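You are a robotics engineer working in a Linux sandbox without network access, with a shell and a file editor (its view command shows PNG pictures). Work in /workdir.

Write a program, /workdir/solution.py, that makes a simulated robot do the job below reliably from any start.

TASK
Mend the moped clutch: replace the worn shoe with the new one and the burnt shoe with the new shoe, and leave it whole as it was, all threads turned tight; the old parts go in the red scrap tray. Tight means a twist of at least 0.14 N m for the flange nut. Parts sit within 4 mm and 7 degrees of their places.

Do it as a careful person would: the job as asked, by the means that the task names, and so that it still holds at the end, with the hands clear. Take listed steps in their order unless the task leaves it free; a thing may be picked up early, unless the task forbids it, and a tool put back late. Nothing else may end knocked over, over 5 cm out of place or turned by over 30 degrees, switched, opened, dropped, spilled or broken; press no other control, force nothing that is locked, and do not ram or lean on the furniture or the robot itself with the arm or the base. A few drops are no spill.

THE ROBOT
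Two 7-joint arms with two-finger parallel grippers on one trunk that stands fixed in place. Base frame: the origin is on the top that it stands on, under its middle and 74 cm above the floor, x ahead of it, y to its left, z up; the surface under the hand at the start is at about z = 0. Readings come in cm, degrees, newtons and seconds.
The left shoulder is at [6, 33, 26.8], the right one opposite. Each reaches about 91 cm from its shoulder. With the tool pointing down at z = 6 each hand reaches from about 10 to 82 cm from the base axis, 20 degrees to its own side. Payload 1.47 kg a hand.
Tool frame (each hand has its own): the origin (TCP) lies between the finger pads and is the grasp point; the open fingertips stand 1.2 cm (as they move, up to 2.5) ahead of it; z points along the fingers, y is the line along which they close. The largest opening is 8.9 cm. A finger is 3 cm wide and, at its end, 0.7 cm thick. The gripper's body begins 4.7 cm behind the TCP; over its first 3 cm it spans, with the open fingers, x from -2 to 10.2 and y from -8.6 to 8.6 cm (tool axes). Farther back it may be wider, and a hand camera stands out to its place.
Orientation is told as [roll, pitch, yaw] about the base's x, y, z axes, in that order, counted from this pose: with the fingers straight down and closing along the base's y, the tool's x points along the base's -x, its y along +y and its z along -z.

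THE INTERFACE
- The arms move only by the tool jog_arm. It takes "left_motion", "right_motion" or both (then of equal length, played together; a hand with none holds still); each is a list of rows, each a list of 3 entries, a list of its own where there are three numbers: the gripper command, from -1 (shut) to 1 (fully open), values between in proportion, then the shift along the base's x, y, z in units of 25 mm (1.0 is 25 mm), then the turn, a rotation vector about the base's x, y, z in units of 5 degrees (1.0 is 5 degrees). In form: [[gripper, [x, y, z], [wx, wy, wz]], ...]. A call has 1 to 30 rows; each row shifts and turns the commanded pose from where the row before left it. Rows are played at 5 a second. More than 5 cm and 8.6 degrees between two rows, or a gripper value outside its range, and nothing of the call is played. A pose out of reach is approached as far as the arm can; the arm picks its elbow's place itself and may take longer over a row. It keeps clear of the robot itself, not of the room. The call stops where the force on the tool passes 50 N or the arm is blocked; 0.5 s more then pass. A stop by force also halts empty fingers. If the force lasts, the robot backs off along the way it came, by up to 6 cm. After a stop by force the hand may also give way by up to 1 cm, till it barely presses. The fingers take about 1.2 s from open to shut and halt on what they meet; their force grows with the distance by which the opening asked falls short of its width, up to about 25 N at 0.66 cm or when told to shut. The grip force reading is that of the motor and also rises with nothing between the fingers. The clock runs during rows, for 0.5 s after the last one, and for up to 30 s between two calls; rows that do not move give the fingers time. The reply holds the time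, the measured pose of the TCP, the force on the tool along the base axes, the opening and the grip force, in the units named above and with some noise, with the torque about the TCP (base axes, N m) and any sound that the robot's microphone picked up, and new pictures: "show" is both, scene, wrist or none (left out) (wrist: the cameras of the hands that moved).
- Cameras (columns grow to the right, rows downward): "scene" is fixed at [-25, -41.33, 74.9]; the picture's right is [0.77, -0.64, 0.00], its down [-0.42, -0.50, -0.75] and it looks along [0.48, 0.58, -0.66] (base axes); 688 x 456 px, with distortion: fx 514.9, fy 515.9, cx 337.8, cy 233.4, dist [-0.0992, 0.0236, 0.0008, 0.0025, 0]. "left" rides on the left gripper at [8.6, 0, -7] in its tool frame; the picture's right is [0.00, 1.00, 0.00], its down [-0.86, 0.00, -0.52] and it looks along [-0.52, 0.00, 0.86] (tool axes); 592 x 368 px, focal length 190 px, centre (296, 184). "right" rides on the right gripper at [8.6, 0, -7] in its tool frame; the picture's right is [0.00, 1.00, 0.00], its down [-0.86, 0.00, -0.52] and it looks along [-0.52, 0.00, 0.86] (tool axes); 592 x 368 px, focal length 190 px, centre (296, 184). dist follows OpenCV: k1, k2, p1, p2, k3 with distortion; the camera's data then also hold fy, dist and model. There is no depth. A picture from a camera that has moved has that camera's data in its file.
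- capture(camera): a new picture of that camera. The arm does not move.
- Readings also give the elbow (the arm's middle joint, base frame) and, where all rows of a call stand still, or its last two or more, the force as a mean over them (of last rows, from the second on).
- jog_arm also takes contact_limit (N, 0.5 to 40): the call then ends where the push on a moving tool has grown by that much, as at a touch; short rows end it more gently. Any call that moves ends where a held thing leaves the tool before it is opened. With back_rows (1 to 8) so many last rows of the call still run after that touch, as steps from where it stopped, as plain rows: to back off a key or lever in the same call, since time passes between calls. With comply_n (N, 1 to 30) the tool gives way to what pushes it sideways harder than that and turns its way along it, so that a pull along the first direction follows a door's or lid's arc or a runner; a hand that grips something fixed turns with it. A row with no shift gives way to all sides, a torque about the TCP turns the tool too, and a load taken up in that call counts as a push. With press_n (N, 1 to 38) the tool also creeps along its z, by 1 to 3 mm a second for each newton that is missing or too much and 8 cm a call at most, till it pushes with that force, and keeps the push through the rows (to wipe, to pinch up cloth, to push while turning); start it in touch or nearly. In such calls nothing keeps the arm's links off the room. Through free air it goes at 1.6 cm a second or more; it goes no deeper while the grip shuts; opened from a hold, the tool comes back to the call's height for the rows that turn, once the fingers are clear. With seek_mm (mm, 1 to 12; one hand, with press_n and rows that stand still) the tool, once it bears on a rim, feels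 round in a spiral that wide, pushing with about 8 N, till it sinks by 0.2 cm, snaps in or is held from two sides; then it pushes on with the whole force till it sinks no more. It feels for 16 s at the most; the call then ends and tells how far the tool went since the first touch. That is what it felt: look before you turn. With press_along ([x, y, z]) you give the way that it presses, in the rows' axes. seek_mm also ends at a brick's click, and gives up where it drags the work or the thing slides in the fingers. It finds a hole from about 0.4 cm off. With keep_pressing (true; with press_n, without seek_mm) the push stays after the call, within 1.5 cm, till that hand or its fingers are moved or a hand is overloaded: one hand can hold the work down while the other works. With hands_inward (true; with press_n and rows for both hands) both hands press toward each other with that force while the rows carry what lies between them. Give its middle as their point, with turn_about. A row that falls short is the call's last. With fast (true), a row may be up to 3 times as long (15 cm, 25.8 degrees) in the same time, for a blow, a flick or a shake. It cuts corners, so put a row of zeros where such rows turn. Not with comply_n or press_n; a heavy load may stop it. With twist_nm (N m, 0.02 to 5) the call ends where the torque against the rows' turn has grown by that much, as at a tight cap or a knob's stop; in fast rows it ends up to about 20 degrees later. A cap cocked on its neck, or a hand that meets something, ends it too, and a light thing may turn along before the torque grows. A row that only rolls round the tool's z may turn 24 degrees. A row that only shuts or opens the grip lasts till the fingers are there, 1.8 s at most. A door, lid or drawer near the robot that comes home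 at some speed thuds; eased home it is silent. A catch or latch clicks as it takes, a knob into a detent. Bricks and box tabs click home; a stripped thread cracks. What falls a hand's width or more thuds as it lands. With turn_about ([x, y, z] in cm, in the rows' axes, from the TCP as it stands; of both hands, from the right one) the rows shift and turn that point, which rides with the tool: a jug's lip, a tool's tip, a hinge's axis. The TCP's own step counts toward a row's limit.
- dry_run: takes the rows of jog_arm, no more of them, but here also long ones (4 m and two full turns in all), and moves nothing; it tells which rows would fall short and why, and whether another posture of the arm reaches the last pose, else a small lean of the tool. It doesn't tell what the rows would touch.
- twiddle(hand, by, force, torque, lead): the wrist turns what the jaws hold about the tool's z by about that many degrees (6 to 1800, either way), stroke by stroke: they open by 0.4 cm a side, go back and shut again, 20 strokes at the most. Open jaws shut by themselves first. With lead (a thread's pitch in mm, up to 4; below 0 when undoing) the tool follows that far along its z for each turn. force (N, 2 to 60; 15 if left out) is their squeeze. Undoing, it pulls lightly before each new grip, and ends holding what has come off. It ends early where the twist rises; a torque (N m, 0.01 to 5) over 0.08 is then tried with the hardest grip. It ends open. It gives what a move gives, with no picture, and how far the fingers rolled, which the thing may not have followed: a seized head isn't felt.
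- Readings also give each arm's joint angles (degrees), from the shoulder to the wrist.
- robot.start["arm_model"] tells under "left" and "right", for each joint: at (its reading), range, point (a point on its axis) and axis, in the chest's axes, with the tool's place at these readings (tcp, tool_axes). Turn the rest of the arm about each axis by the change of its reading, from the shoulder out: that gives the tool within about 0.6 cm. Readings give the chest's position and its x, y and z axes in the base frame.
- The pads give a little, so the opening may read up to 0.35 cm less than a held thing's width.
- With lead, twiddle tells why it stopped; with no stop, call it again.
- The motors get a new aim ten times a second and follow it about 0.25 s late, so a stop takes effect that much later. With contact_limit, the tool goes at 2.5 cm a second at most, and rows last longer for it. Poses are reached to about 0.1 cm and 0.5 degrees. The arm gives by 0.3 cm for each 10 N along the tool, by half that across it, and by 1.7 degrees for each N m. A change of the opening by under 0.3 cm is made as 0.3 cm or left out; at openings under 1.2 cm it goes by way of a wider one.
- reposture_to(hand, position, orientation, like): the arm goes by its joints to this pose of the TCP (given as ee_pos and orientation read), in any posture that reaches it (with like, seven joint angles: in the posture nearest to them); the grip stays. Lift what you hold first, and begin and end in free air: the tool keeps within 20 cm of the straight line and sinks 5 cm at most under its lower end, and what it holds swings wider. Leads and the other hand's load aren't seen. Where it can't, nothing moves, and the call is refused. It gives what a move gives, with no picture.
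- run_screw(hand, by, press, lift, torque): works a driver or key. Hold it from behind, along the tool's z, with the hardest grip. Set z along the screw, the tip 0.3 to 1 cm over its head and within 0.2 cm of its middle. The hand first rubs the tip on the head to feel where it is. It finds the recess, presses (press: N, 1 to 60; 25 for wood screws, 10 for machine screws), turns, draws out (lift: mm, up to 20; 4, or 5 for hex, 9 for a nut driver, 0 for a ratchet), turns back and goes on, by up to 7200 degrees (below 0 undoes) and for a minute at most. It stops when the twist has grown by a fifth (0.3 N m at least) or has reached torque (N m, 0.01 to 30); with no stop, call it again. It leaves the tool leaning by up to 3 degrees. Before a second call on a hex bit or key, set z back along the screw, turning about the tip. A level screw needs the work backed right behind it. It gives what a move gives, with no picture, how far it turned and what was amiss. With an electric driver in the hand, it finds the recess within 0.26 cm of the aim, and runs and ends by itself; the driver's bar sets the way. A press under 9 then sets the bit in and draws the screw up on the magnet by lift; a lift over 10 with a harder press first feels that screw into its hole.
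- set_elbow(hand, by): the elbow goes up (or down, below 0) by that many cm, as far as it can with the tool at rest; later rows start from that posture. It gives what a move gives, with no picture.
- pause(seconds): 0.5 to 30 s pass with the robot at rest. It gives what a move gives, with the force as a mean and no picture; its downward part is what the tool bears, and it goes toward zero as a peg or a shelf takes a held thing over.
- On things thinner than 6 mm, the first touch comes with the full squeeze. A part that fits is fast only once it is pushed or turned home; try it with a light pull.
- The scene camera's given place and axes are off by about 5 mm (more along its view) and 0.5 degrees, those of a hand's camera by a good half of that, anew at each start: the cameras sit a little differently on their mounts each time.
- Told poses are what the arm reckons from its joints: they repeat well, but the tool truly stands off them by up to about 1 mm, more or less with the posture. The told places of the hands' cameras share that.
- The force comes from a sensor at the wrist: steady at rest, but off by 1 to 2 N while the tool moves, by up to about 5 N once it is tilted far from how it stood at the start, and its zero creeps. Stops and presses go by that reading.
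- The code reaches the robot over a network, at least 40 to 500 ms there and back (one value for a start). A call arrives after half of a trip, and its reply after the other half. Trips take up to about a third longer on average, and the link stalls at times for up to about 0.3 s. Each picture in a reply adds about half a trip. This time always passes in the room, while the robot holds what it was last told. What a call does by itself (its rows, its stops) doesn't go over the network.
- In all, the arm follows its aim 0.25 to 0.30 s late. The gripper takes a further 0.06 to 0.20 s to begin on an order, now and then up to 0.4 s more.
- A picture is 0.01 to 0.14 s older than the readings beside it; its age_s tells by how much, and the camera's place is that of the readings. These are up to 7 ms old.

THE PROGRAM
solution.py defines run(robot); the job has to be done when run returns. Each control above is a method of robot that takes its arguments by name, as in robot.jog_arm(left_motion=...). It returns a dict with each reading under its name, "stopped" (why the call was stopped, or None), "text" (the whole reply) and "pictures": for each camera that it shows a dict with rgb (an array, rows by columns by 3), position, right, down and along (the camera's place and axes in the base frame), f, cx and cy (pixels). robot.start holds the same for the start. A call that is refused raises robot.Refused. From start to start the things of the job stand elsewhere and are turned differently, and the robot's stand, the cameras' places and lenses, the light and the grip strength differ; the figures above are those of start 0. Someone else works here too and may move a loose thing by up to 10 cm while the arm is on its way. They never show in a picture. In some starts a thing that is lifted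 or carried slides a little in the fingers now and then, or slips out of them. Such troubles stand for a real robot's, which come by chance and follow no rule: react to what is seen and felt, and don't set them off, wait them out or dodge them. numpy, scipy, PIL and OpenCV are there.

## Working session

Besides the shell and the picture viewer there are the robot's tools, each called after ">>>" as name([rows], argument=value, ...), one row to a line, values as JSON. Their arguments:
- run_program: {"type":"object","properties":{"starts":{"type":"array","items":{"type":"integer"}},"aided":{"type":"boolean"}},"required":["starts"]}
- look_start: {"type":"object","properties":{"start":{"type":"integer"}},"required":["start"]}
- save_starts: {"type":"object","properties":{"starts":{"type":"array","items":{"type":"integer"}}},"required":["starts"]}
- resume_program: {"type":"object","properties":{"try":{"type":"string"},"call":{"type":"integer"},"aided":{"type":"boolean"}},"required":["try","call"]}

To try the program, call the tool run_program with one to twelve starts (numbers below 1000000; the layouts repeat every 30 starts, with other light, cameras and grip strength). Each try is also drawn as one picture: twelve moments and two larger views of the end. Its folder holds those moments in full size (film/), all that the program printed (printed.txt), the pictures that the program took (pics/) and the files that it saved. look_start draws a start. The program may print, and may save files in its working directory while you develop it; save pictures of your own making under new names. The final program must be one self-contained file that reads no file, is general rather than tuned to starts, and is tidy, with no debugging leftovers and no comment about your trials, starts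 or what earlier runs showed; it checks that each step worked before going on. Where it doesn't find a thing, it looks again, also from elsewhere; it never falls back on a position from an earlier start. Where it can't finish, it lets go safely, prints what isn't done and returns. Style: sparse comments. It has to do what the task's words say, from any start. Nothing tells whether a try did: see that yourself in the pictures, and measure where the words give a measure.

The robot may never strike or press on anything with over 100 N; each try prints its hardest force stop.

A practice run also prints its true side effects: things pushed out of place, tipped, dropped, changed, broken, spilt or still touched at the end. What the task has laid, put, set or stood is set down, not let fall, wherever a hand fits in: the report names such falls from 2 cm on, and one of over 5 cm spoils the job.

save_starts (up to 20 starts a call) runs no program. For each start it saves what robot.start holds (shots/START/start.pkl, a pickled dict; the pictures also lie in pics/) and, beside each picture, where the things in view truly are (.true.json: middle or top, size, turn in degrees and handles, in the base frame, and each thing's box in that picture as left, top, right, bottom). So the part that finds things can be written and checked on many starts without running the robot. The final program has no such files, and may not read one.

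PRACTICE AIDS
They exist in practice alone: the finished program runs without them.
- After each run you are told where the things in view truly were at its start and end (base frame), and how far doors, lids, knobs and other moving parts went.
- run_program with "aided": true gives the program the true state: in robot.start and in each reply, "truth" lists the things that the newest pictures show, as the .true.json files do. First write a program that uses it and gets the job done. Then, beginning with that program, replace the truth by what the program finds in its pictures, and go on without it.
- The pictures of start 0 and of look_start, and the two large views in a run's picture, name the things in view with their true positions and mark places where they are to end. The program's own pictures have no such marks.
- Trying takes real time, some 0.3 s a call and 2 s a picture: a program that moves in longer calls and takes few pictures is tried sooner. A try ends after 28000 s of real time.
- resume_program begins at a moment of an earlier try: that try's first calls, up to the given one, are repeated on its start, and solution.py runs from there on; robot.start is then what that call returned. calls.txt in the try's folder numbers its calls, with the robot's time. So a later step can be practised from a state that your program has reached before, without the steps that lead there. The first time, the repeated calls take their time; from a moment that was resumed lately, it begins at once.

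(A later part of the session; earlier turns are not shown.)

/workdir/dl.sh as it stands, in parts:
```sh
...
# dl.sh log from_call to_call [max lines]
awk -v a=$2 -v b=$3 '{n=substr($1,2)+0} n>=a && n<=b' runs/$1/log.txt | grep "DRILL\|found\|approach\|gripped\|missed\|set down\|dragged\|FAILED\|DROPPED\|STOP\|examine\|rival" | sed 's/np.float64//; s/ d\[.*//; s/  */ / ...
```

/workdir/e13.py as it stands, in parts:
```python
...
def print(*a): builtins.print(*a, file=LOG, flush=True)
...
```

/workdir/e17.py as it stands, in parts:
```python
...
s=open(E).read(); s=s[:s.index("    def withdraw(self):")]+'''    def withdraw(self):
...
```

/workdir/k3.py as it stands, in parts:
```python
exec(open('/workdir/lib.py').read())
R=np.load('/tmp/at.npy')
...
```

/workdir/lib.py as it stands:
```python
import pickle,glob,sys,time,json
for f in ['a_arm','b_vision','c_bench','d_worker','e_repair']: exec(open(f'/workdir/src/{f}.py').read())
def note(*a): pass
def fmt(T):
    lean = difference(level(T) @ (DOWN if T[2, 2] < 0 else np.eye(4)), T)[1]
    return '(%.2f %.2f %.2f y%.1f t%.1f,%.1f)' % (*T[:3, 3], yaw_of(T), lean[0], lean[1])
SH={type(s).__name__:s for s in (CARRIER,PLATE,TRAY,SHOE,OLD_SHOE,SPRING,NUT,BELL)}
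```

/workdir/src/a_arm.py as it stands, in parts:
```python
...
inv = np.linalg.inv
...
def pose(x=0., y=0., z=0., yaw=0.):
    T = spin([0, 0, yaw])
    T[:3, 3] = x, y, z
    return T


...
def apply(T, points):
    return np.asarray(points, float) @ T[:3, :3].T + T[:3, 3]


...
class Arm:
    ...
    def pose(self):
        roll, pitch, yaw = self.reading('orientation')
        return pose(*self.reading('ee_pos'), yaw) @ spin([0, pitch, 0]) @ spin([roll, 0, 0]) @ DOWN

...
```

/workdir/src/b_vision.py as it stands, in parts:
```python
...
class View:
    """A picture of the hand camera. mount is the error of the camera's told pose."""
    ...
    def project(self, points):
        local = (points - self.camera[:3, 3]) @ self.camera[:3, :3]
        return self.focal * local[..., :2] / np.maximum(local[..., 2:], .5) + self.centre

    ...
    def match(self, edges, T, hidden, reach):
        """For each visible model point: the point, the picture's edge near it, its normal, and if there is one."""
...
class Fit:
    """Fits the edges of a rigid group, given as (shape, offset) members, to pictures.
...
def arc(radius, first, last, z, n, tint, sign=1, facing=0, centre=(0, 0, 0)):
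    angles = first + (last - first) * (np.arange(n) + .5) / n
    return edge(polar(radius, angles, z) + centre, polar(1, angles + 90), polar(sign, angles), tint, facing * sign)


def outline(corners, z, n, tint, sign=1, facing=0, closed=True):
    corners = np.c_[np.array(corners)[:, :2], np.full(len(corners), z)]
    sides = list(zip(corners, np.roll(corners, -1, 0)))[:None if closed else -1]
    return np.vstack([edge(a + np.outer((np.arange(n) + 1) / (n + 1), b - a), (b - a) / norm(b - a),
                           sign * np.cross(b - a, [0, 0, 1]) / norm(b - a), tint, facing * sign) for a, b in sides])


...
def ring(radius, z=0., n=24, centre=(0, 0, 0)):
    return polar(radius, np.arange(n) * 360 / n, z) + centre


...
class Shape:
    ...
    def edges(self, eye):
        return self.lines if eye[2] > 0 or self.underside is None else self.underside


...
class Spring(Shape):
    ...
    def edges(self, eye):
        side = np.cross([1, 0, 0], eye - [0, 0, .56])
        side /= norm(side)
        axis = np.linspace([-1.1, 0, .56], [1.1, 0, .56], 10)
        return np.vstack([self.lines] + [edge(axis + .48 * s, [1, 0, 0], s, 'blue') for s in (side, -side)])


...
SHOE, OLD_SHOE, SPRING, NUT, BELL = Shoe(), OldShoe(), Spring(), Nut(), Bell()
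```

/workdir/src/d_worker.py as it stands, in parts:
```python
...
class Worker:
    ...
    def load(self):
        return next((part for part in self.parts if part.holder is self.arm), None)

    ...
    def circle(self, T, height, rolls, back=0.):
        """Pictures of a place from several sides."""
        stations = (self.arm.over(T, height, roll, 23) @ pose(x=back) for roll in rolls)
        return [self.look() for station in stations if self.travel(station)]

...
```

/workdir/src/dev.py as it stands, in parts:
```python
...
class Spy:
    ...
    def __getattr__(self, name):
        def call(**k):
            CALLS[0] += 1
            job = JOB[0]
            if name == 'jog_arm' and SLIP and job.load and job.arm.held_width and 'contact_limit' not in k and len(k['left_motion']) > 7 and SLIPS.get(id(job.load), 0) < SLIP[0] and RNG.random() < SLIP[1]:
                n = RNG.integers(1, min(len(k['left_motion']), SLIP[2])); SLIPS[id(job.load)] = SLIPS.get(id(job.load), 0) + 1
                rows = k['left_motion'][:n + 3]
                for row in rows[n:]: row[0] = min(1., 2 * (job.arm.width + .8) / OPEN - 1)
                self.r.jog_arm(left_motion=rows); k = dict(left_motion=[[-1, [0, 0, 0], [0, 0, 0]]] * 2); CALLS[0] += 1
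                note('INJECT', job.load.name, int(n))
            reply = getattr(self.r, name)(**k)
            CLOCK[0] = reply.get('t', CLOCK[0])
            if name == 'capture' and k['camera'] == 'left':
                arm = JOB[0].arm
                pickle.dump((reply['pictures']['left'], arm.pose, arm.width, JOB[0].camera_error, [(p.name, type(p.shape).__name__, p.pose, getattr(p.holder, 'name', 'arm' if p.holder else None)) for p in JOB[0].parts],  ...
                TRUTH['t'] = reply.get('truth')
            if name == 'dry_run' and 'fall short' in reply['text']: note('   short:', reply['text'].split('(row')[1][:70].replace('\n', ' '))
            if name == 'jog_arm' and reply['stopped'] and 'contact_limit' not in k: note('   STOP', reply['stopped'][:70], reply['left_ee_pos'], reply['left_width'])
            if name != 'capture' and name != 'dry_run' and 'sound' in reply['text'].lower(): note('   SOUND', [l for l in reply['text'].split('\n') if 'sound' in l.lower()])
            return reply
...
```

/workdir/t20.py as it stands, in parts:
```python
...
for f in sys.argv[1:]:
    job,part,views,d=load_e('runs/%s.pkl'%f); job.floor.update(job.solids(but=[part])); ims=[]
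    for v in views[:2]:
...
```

View /workdir/v/m.png

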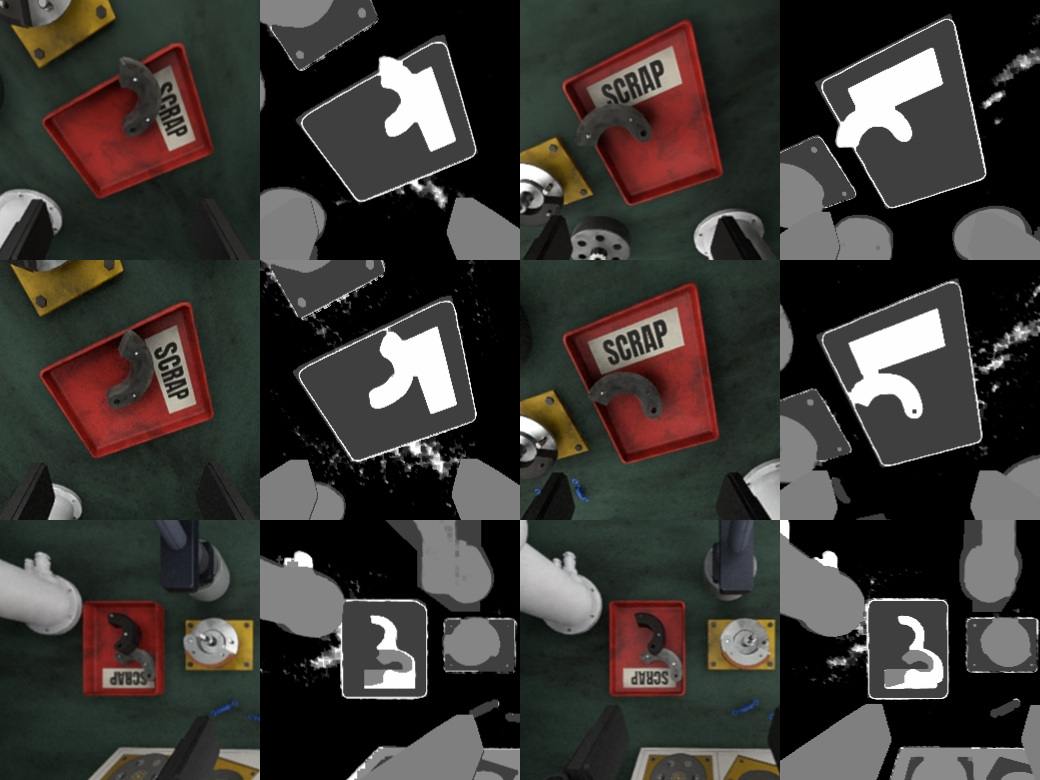

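```bash
cd /workdir; awk '{n=substr($1,2)+0} n>=119 && n<=135' runs/040_start0/log.txt | grep -v "held" | cut -c1-170 | head; python - <<'EOF'
import pickle,glob,cv2,numpy as np
for f in sorted(glob.glob('/workdir/runs/040_start0/c*.pkl')):
    n=int(f.split('/c')[-1][:-4])
    if 85<n<260:
        d=pickle.load(open(f,'rb')); t=[(x['centre'],x['yaw']) for x in d[5] or [] if 'tray' in x['name'] and 'centre' in x]; print(n,t[:1],[(x['centre'],x['yaw'],x.get('tilt')) for x in d[5] or [] if 'worn' in x['name'] and 'centre' in x])
ims=[cv2.imread(f'/workdir/runs/040_start0/pics/{n}_left.png') for n in ('112','122')]
cv2.imwrite('/workdir/v/m.png',np.hstack(ims))
EOF
L(){ awk -v a=$2 -v b=$3 '{n=substr($1,2)+0} n>=a && n<=b' runs/040_start$1/log.txt | grep -v "   path\|    at \|short:\|reposture" | sed 's/np.float64//; s/  */ /g' | cut -c1-${5:-150} | head -${4:-30}; }; L 23 1010 1110 30 170; echo; L 23 780 866 20
```

```text
[120 354]    path 9 15 13 11 9 7 6 6 6 7
[121 357]    at (18.72 -17.75 6.58 y-49.7 t0.4,-0.2) [  61.   24.   16.  115.  -10.   43. -147.]
[122 357] refit scrap tray ok n52 0.81 d[-0.17 -0.13  0.  ] r[ 0.   0.  -0.1]
[124 362] set down worn shoe -0.23 (21.27 -15.54 0.17 y134.8 t0.1,0.1) (18.48 -17.87 2.87 y-50.1 t0.3,-0.2)
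[126 365] ===== 8 fitting a new shoe for the worn shoe real 453
[127 365]    short:  22: the arm would meet the robot's body; short by 0.4 cm and 0.0 degr
[128 365]    short:  19: the arm would meet the robot's body; short by 0.4 cm and 0.0 degr
[129 365]    path 4 
[130 367]    at (18.51 -17.89 8.89 y-25.7 t0.1,-0.0) [  62.   21.   15.  115.   -8.   45. -124.]
[131 368]    reposture [  76.   21.    0.  115.    0.   45. -130.] [  73.   21.    3.  115.   -2.   45. -129.] None
98 [([15.5, -16.5, 1.3], -90.0)] [([16.4, 2.9, 4.9], -90.0, 0)]
101 [([15.5, -16.5, 1.3], -90.0)] [([16.4, 2.9, 4.9], -90.0, 0)]
112 [([15.5, -16.5, 1.3], -90.0)] [([18.4, 0.5, 4.8], -133.0, 3)]
122 [([15.5, -16.5, 1.3], -90.0)] [([18.5, -13.4, 5.9], 80.0, 4)]
136 [] [([18.4, -13.7, 1.8], 79.0, 0)]
150 [([15.5, -16.4, 1.3], -90.0)] [([18.4, -13.7, 1.8], 79.0, 0)]
162 [([15.5, -16.4, 1.3], -90.0)] [([18.4, -13.7, 1.8], 79.0, 0)]
168 [([15.5, -16.4, 1.3], -90.0)] [([18.4, -13.7, 1.8], 79.0, 0)]
176 [([15.5, -16.4, 1.3], -90.0)] [([18.4, -13.7, 1.8], 79.0, 0)]
191 [([15.5, -16.4, 1.3], -90.0)] [([18.4, -13.7, 1.8], 79.0, 0)]
194 [([15.5, -16.4, 1.3], -90.0)] [([18.4, -13.7, 1.8], 79.0, 0)]
204 [([15.5, -16.4, 1.3], -90.0)] [([18.4, -13.7, 1.8], 79.0, 0)]
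216 [([15.5, -16.4, 1.3], -90.0)] [([18.4, -13.7, 1.8], 79.0, 0)]
237 [([15.5, -16.4, 1.3], -90.0)] [([18.4, -13.7, 1.8], 79.0, 0)]
[1013 2190] approach nut 9.47 6 1.68 (16.91 12.72 2.80 y-99.5 t0.0,0.0)
[1014 2190] refit nut ok n43 0.93 d[-0.02 0.01 0.01] r[ 0. 0. -0.7]
[1017 2200] gripped nut 1.67 -0.12 [ 0.8 -0.9 0.4]
[1020 2204] refit clutch ok n39 1.00 d[-0.02 -0.02 -0.03] r[ 0. 0. -0.]
[1020 2204] held nut ok n24 0.86 d[ 0.21 0.03 -0.07] r[ 0. -0.6 0.1]
[1021 2206] insert nut (29.50 2.88 12.09 y-120.2 t0.3,-0.2) (29.51 2.91 13.09 y-120.2 t0.1,0.0)
[1022 2208] down 0.48 (29.55 2.93 12.57 y-120.2 t0.1,0.0) [ 1.1 -0.2 -0.5] [ 0.13 0.16 -0.01]
[1024 2210] refit clutch ok n46 1.00 d[-0. 0.01 0.02] r[0. 0. 0.]
[1024 2210] held nut ok n25 0.89 d[ 0.07 -0. -0.07] r[-0. 0.1 0. ]
[1027 2214] insert nut (29.47 2.83 12.03 y-120.2 t0.2,-0.1) (29.49 2.82 13.09 y-120.2 t0.1,-0.1)
[1028 2217] down 0.6 (29.51 2.80 12.63 y-120.2 t0.1,-0.1) [ 0.6 -0.8 -0.4] [0.14 0.11 0. ]
[1030 2218] refit clutch ok n46 1.00 d[-0.01 -0.02 -0.01] r[0. 0. 0.]
[1030 2218] held nut ok n25 0.89 d[ 0.02 0.02 -0.02] r[-0. 0.2 0. ]
[1032 2221] insert nut (29.57 2.81 12.00 y-120.2 t0.1,-0.0) (29.59 2.82 13.09 y-120.2 t0.0,-0.1)
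[1033 2223] down 0.61 (29.56 2.91 12.61 y-120.2 t0.1,-0.1) [ 0.6 -0.1 -0.2] [0.12 0.13 0. ]
[1035 2225] refit clutch ok n46 1.00 d[0.02 0.01 0. ] r[0. 0. 0.]
[1035 2225] held nut ok n24 0.86 d[-0. 0. 0.] r[-0. 0.1 0. ]
[1040 2232] insert nut (29.46 2.95 12.00 y-120.2 t0.1,0.0) (29.52 3.00 13.04 y-120.2 t0.1,0.4)
[1041 2234] down 0.5 (29.55 3.00 12.50 y-120.2 t0.2,0.3) [ 1. -0.2 -0.3] [0.14 0.09 0. ]
[1043 2236] refit clutch ok n47 1.00 d[0.01 0.01 0.03] r[0. 0. 0.]
[1043 2236] held nut ok n25 0.89 d[ 0.03 0.01 -0.06] r[-0. -0.1 0. ]
[1047 2242] insert nut (29.31 2.81 11.98 y-120.1 t0.2,-0.0) (29.34 2.78 13.08 y-120.2 t0.1,-0.1)
[1048 2244] down 0.66 (29.33 2.77 12.64 y-120.2 t0.1,-0.1) [ 0.6 -0.3 -0.1] [ 0.1 0.12 -0.01]
[1050 2245] refit clutch ok n46 1.00 d[-0.03 -0. -0.02] r[ 0. 0. -0.]
[1050 2245] held nut ok n24 0.86 d[-0.03 -0.04 0.01] r[-0. 0.1 0. ]
[1055 2252] insert nut (29.45 2.68 11.96 y-120.1 t0.1,0.0) (29.41 2.75 12.99 y-120.3 t0.1,-0.1)
[1056 2254] down 0.66 (29.45 2.72 12.62 y-120.3 t0.1,-0.1) [ 0.7 -0.6 0.1] [ 0.16 0.14 -0.01]
[1061 2264] set down nut 0.28 (30.03 15.99 0.28 y-149.6 t0.3,0.3) (30.02 15.72 2.74 y-89.8 t0.4,0.4)
[1065 2271] approach nut 6.25 6 1.68 (30.03 15.99 2.80 y-89.5 t0.0,0.0)
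[1066 2271] refit nut ok n45 0.98 d[ 0.03 -0.33 0.01] r[ 0. 0. -0.6]

[782 1780] insert nut (29.49 2.84 12.16 y-119.9 t0.1,0.0) (29.43 2.85 13.16 y-119.8 t0.2,-0.1)
[783 1782] down 0.56 (29.47 2.83 12.72 y-119.8 t0.2,-0.1) [ 0.7 -0.5 -0.2] [ 0.09 0.13 -0.01]
[785 1783] refit clutch ok n46 1.00 d[-0.02 0.03 0. ] r[0. 0. 0.]
[785 1783] held nut ok n25 0.86 d[ 0.04 -0. -0.04] r[-0. -0.1 0. ]
[790 1790] insert nut (29.58 2.83 12.13 y-119.9 t0.2,-0.0) (29.63 2.88 13.16 y-119.8 t0.1,-0.2)
[791 1793] down 0.54 (29.58 2.90 12.67 y-119.8 t0.1,-0.2) [ 0.5 -0.3 -0.5] [ 0.12 0.08 -0.01]
[793 1794] refit clutch ok n46 1.00 d[-0.01 -0.01 -0. ] r[ 0. 0. -0.]
[793 1794] held nut ok n23 0.79 d[ 0.01 0.01 -0. ] r[-0. 0.1 0. ]
[795 1798] insert nut (29.43 2.94 12.12 y-119.9 t0.1,0.0) (29.39 2.93 13.15 y-119.8 t0.3,0.3)
[796 1800] down 0.54 (29.44 2.95 12.66 y-120.3 t0.3,-0.2) [ 1.1 0. -0.4] [ 0.11 0.09 -0.01]
[798 1801] refit clutch ok n46 1.00 d[ 0.03 -0.02 0.01] r[0. 0. 0.]
[798 1801] held nut ok n26 0.90 d[-0.07 0.03 -0.04] r[ 0. -0.1 0.1]
[800 1805] insert nut (29.33 2.86 12.09 y-119.8 t0.2,-0.0) (29.32 2.82 13.18 y-119.9 t0.3,-0.1)
[801 1807] down 0.65 (29.36 2.81 12.74 y-119.9 t0.3,-0.1) [ 0.5 -0.7 -0.4] [ 0.14 0.12 -0.01]
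[803 1808] refit clutch ok n47 1.00 d[ 0. 0.04 -0. ] r[ 0. 0. -0.]
[803 1808] held nut ok n25 0.86 d[ 0.08 -0.03 -0.01] r[-0. -0.2 0. ]
[808 1815] insert nut (29.45 2.68 12.08 y-119.8 t0.4,-0.1) (29.49 2.69 13.16 y-119.8 t0.3,-0.1)
[809 1817] down 0.64 (29.52 2.69 12.72 y-119.8 t0.3,-0.1) [ 0.1 -0.5 -0.1] [ 0.1 0.06 -0.01]
[814 1827] set down nut 0.26 (29.98 15.93 0.26 y-149.6 t0.1,0.0) (29.93 15.64 2.82 y-89.5 t0.5,0.1)
[822 1838] approach nut 6.27 6 1.68 (29.98 15.93 2.80 y-89.5 t0.0,0.0)[ WARN:0@0.012] global loadsave.cpp:275 findDecoder imread_('/workdir/runs/040_start0/pics/112_left.png'): can't open/read file: check file path/integrity
[ WARN:0@0.012] global loadsave.cpp:275 findDecoder imread_('/workdir/runs/040_start0/pics/122_left.png'): can't open/read file: check file path/integrity
Traceback (most recent call last):
  File "<stdin>", line 7, in <module>
cv2.error: OpenCV(4.12.0) :-1: error: (-5:Bad argument) in function 'imwrite'
> Overload resolution failed:
>  - img data type = object is not supported
>  - Expected Ptr<cv::UMat> for argument 'img'
```

View /workdir/v/m.png

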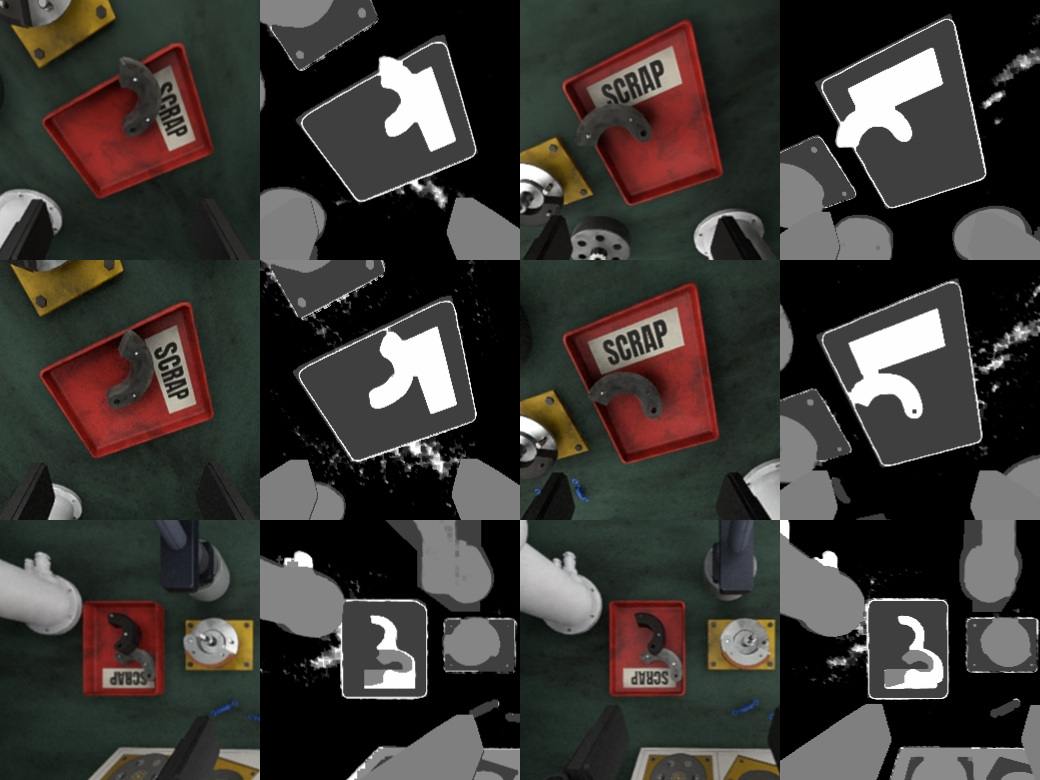

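```bash
cd /workdir; for f in runs/03[0-9]_start*/log.txt runs/040_start*/log.txt; do grep -m1 "held nut" $f | sed "s|^|$(echo $f | cut -c6-16) |" | sed 's/  */ /g' | cut -c1-90; done | tail -24; grep calibrated runs/040_start*/log.txt | cut -c6-170; cat > t21.py <<'EOF'
exec(open('/workdir/lib.py').read())
ims=[]
for f in sys.argv[1:]:
    pic,P,w,mount,parts,truth=pickle.load(open('runs/%s.pkl'%f,'rb')); v=View(pic,mount,P,w)
    name,sh,T,h=[p for p in parts if p[3]=='arm'][0]; shape=SH[sh]
    c=v.project(apply(T,shape.middle)); W=32; k=6
    im=cv2.getRectSubPix(v.rgb[:,:,::-1].astype(np.uint8),(2*W,2*W),tuple(map(float,c))); im=cv2.resize(im,None,fx=k,fy=k,interpolation=cv2.INTER_CUBIC); im=(255*(im/255.)**.75).astype(np.uint8)
    loc,e,n,ok=v.match(shape.edges(apply(inv(T),v.camera[:3,3])),T,v.fingers,10)
    for p,q,o in zip(v.project(apply(T,loc)),e,ok):
        cv2.circle(im,tuple(np.round((p-c)*k+W*k-.5).astype(int).tolist()),2,(0,0,255),-1)
        if o: cv2.circle(im,tuple(np.round((q-c)*k+W*k-.5).astype(int).tolist()),2,(0,255,0),-1)
    ims.append(im); print(f,fmt(T),[t['centre'] for t in truth if 'flange' in t['name']])
cv2.imwrite('v/m.png',np.hstack(ims))
EOF
ls runs/040_start19/c*.pkl | tail -3; grep "held nut" runs/040_start19/log.txt runs/040_start7/log.txt | cut -c1-60; python t21.py 040_start23/c1020 040_start23/c1050 $(ls runs/040_start19/c*.pkl | tail -1 | sed 's/runs.//; s/.pkl//')
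```

```text
035_start1/ [418 908] held nut ok n18 0.67 d[-0.03 -0.14 -0.12] r[-0. -0.1 -0. ]
035_start3/ [374 762] held nut ok n25 0.89 d[ 0.12 -0.02 -0.11] r[ 0. -0.7 0. ]
035_start5/ [352 751] held nut ok n25 0.86 d[ 0.19 0.01 -0.14] r[ 0. -0. -0.]
040_start19 [352 695] held nut ok n23 0.77 d[ 0.13 0.14 -0.14] r[0. 0.2 0. ]
040_start23 [769 1761] held nut ok n23 0.79 d[ 0.19 0.07 -0.11] r[ 0. -0.2 -0. ]
040_start7/ [463 942] held nut ok n28 0.97 d[ 0.15 0.04 -0.12] r[ 0. -0.2 0.1]
040_start0/log.txt:[35 47] calibrated 4 ok n1144 0.93 d[ 0.09 -0.04  0.  ] r[ 0.   0.  -0.1] [ 0.06 -0.04 -0.11] [ 0.06 -0.21 -0.09]
040_start10/log.txt:[37 48] calibrated 4 ok n1219 0.95 d[0.14 0.14 0.  ] r[0.  0.  0.1] [-0.17 -0.09 -0.28] [-0.14 -0.2  -0.06]
040_start14/log.txt:[31 44] calibrated 4 ok n1210 0.94 d[0.1  0.04 0.  ] r[ 0.  0. -0.] [-0.14 -0.03  0.1 ] [0.07 0.16 0.19]
040_start19/log.txt:[31 42] calibrated 4 ok n1206 0.95 d[ 0.13 -0.09  0.  ] r[0.  0.  0.2] [ 0.03  0.14 -0.3 ] [ 0.18 -0.17 -0.06]
040_start23/log.txt:[35 63] calibrated 4 ok n1204 0.94 d[ 0.09 -0.12  0.  ] r[0.  0.  0.1] [ 0.12 -0.09 -0.08] [ 0.05 -0.03 -0.01]
040_start7/log.txt:[35 54] calibrated 4 ok n1206 0.94 d[-0.27 -0.04  0.  ] r[ 0.  0. -0.] [ 0.    0.04 -0.17] [-0.21 -0.01 -0.08]
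runs/040_start19/c356.pkl
runs/040_start19/c360.pkl
runs/040_start19/c367.pkl
runs/040_start19/log.txt:[352 695] held nut ok n23 0.77 d[ 0
runs/040_start19/log.txt:[356 700] held nut ok n23 0.85 d[ 0
runs/040_start19/log.txt:[360 703] held nut ok n24 0.83 d[ 0
runs/040_start19/log.txt:[367 709] held nut ok n22 0.81 d[-0
runs/040_start7/log.txt:[463 942] held nut ok n28 0.97 d[ 0.
runs/040_start7/log.txt:[468 947] held nut ok n28 0.97 d[ 0.
runs/040_start7/log.txt:[472 950] held nut ok n25 0.89 d[-0.
runs/040_start7/log.txt:[480 958] held nut ok n27 1.00 d[ 0.
runs/040_start7/log.txt:[484 961] held nut ok n26 0.96 d[ 0.
runs/040_start7/log.txt:[492 968] held nut ok n28 1.00 d[ 0.
runs/040_start7/log.txt:[572 1087] held nut ok n24 0.86 d[ 0
040_start23/c1020 (29.66 3.01 11.27 y-179.8 t0.3,-0.2) [[29.6, 3.0, 11.8]]
040_start23/c1050 (29.50 3.01 10.93 y180.0 t-0.1,-0.0) [[29.2, 2.7, 11.3]]
040_start19/c367 (29.67 2.93 11.10 y-179.9 t-0.1,0.1) [[29.5, 2.8, 11.5]]
```

View /workdir/v/m.png

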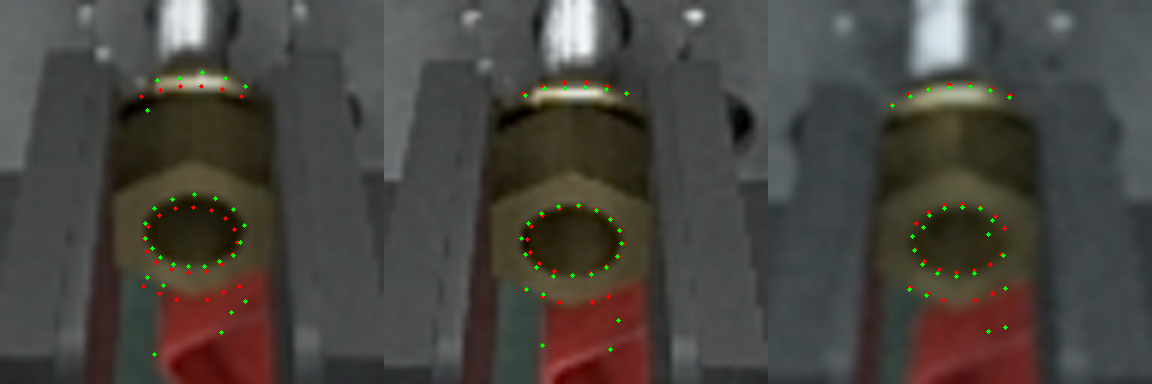

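```bash
cd /workdir; cat > t22.py <<'EOF'
exec(open('/workdir/lib.py').read())
import re
rows=[]
for log in sorted(glob.glob('runs/0[234][0-9]_start*/log.txt')):
    L=open(log).read().split('\n'); fresh=None
    for k,l in enumerate(L):
        if 'gripped nut' in l: fresh=l
        if 'held nut' in l and fresh:
            n=int(l[1:].split()[0]); f=log.replace('log.txt','c%03d.pkl'%n)
            downs=[]
            for m in L[k:]:
                if 'twiddle' in m or 'set down' in m or 'DROPPED' in m: break
                if ' down ' in m: downs.append(float(m.split('down')[1].split()[0]))
            try: pic,P,w,mount,parts,truth=pickle.load(open(f,'rb'))
            except Exception as e: fresh=None; continue
            v=View(pic,mount,P,w); T=[p for p in parts if p[3]=='arm'][0][2]; pinch=P@pose(z=1.7); off=inv(pinch)@T; out=''
            for hole in (.48,.53):
                NUT.lines=np.vstack([outline(ring(.99, n=6), 1.28, 4, 'yellow', facing=-1),arc(hole, 0, 360, 1.28, 16, 'yellow', -1), arc(1.08, 0, 360, .1, 30, 'yellow', facing=1)])
                for play in ((.15,.1,.1,.3,1,1),(.15,.1,0,0,0,0)):
                    fit=Fit([(NUT,off)],[v],pinch,play,[apply(T,s) for s in NUT.solids],(10,7,4,2.5,1.5)); out+=' | %5.2f %5.2f %5.2f'%tuple((inv(pinch)@fit.pose)[:3,3])
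            print(log[5:16],'sh',fresh.split('gripped nut')[1].split()[1].rjust(5),out,' tries',len(downs),'ok' if downs and downs[-1]<.22 else '--'); fresh=None
EOF
python t22.py | tail -42
```

```text
Traceback (most recent call last):
  File "/workdir/t22.py", line 13, in <module>
    if ' down ' in m: downs.append(float(m.split('down')[1].split()[0]))
                                   ~~~~~^^^^^^^^^^^^^^^^^^^^^^^^^^^^^^^
ValueError: could not convert string to float: 'True'
```

```bash
cd /workdir; sed -i "s/if ' down ' in m:/if re.search(r'\\\\] +down -?\\\\d',m):/" t22.py; python t22.py | tail -40
```

```text
023_start16 sh -0.02  |  0.07  0.05 -0.05 |  0.02  0.05  0.00 | -0.05  0.05  0.07 |  0.03  0.05  0.00  tries 0 --
023_start2/ sh  0.06  | -0.02 -0.04 -0.12 | -0.17 -0.04  0.00 | -0.10 -0.05 -0.04 | -0.14 -0.05  0.00  tries 0 --
028_start20 sh -0.03  |  0.19  0.13 -0.15 |  0.03  0.12  0.00 |  0.11  0.12 -0.07 |  0.05  0.12  0.00  tries 1 ok
028_start26 sh -0.02  |  0.03  0.07 -0.15 | -0.12  0.06 -0.00 | -0.05  0.07 -0.06 | -0.12  0.07  0.00  tries 1 ok
028_start4/ sh  0.01  | -0.08 -0.10 -0.11 | -0.20 -0.09  0.00 | -0.17 -0.09 -0.02 | -0.18 -0.09  0.00  tries 6 --
028_start7/ sh -0.07  |  0.21 -0.04 -0.03 |  0.18 -0.03  0.00 |  0.16 -0.06  0.02 |  0.18 -0.06  0.00  tries 2 ok
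029_start11 sh -0.01  | -0.06 -0.04 -0.11 | -0.18 -0.04  0.00 | -0.14 -0.05 -0.02 | -0.17 -0.05  0.00  tries 1 ok
029_start13 sh -0.08  |  0.02 -0.08 -0.04 | -0.02 -0.08  0.00 | -0.06 -0.07  0.05 | -0.01 -0.08  0.00  tries 2 ok
035_start1/ sh   0.0  | -0.03 -0.14 -0.12 | -0.12 -0.13 -0.00 | -0.08 -0.16 -0.09 | -0.16 -0.15  0.00  tries 1 ok
035_start3/ sh -0.05  |  0.12 -0.02 -0.11 |  0.01 -0.03  0.00 |  0.02 -0.02 -0.01 |  0.01 -0.02  0.00  tries 6 --
035_start3/ sh  0.03  |  0.06 -0.00 -0.10 | -0.05  0.01  0.00 |  0.02 -0.02 -0.06 | -0.05 -0.02  0.00  tries 6 --
035_start3/ sh -0.06  |  0.12 -0.05 -0.10 | -0.00 -0.04  0.00 |  0.06 -0.04 -0.03 |  0.03 -0.04  0.00  tries 6 --
035_start3/ sh -0.03  |  0.22 -0.01 -0.09 |  0.13 -0.02  0.00 |  0.15 -0.01 -0.03 |  0.12 -0.01  0.00  tries 6 --
035_start3/ sh -0.03  |  0.17 -0.09 -0.14 |  0.01 -0.08  0.00 |  0.07 -0.09 -0.03 |  0.03 -0.09  0.00  tries 6 --
035_start3/ sh  0.01  | -0.00 -0.03 -0.08 | -0.08 -0.03 -0.00 | -0.01 -0.04 -0.08 | -0.09 -0.05  0.00  tries 1 ok
035_start5/ sh -0.03  |  0.19  0.01 -0.14 |  0.08  0.01  0.00 |  0.09  0.01 -0.05 |  0.04  0.01  0.00  tries 6 --
035_start5/ sh  0.03  |  0.20  0.07 -0.13 |  0.10  0.06  0.00 |  0.08  0.07 -0.01 |  0.07  0.07 -0.00  tries 6 --
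035_start5/ sh -0.05  |  0.11  0.10 -0.13 | -0.01  0.09  0.00 | -0.02  0.10 -0.01 | -0.03  0.10  0.00  tries 6 --
035_start5/ sh -0.09  |  0.15  0.10 -0.11 |  0.05  0.09  0.00 |  0.04  0.10 -0.01 |  0.03  0.10  0.00  tries 6 --
035_start5/ sh -0.14  |  0.20  0.08 -0.05 |  0.15  0.07 -0.00 |  0.09  0.08  0.06 |  0.14  0.08  0.00  tries 4 ok
040_start19 sh -0.03  |  0.13  0.14 -0.14 |  0.01  0.12 -0.00 |  0.07  0.15 -0.09 | -0.01  0.15  0.00  tries 4 ok
040_start23 sh  0.01  |  0.19  0.07 -0.11 |  0.10  0.06  0.00 |  0.08  0.08 -0.01 |  0.07  0.08  0.00  tries 6 --
040_start23 sh -0.03  |  0.20  0.10 -0.11 |  0.10  0.08  0.00 |  0.10  0.10 -0.02 |  0.08  0.10  0.00  tries 6 --
040_start23 sh -0.12  |  0.21  0.03 -0.07 |  0.13  0.03 -0.00 |  0.11  0.04  0.03 |  0.13  0.04  0.00  tries 6 --
040_start23 sh  0.02  |  0.16  0.03 -0.12 |  0.06  0.02  0.00 |  0.08  0.03 -0.05 |  0.02  0.03  0.00  tries 6 --
040_start23 sh  -0.0  |  0.09  0.05  0.03 |  0.12  0.09  0.00 |  0.09  0.08 -0.01 |  0.10  0.11  0.00  tries 6 --
040_start23 sh -0.04  |  0.17  0.05 -0.11 |  0.07  0.04  0.00 |  0.05  0.05  0.01 |  0.05  0.05  0.00  tries 6 --
040_start23 sh -0.03  |  0.09  0.13 -0.13 | -0.02  0.12  0.00 | -0.03  0.14 -0.01 | -0.04  0.14  0.00  tries 6 --
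040_start23 sh  -0.0  |  0.18  0.03 -0.08 |  0.10  0.03  0.00 |  0.08  0.03  0.00 |  0.09  0.03  0.00  tries 6 --
040_start23 sh -0.09  |  0.37  0.06  0.22 |  0.49  0.06  0.00 |  0.30  0.08  0.29 |  0.48  0.05  0.00  tries 6 --
040_start23 sh -0.07  |  0.17  0.03 -0.11 |  0.06  0.01  0.00 |  0.05  0.03 -0.00 |  0.05  0.03  0.00  tries 6 --
040_start23 sh -0.01  |  0.16  0.06 -0.10 |  0.06  0.05 -0.00 |  0.07  0.08 -0.03 |  0.04  0.08  0.00  tries 6 --
040_start23 sh -0.13  |  0.24  0.10 -0.04 |  0.20  0.10  0.00 |  0.12  0.10  0.07 |  0.19  0.10  0.00  tries 6 --
040_start23 sh -0.04  |  0.11  0.06 -0.01 |  0.11  0.06  0.00 |  0.11  0.09 -0.02 |  0.09  0.09  0.00  tries 6 --
040_start23 sh -0.05  |  0.16  0.02 -0.09 |  0.08  0.01 -0.00 |  0.06  0.03  0.01 |  0.06  0.03  0.00  tries 6 --
040_start23 sh -0.09  |  0.19  0.05 -0.07 |  0.13  0.04 -0.00 |  0.09  0.06  0.02 |  0.11  0.06 -0.00  tries 6 --
040_start23 sh -0.08  |  0.16  0.05 -0.10 |  0.07  0.04  0.00 |  0.04  0.05  0.02 |  0.06  0.06  0.00  tries 6 --
040_start7/ sh  -0.0  |  0.15  0.04 -0.12 |  0.04  0.02  0.00 |  0.10  0.06 -0.08 |  0.03  0.06  0.00  tries 6 --
040_start7/ sh -0.03  |  0.18  0.09 -0.07 |  0.11  0.09 -0.00 |  0.09  0.10  0.01 |  0.10  0.10 -0.00  tries 1 ok
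```

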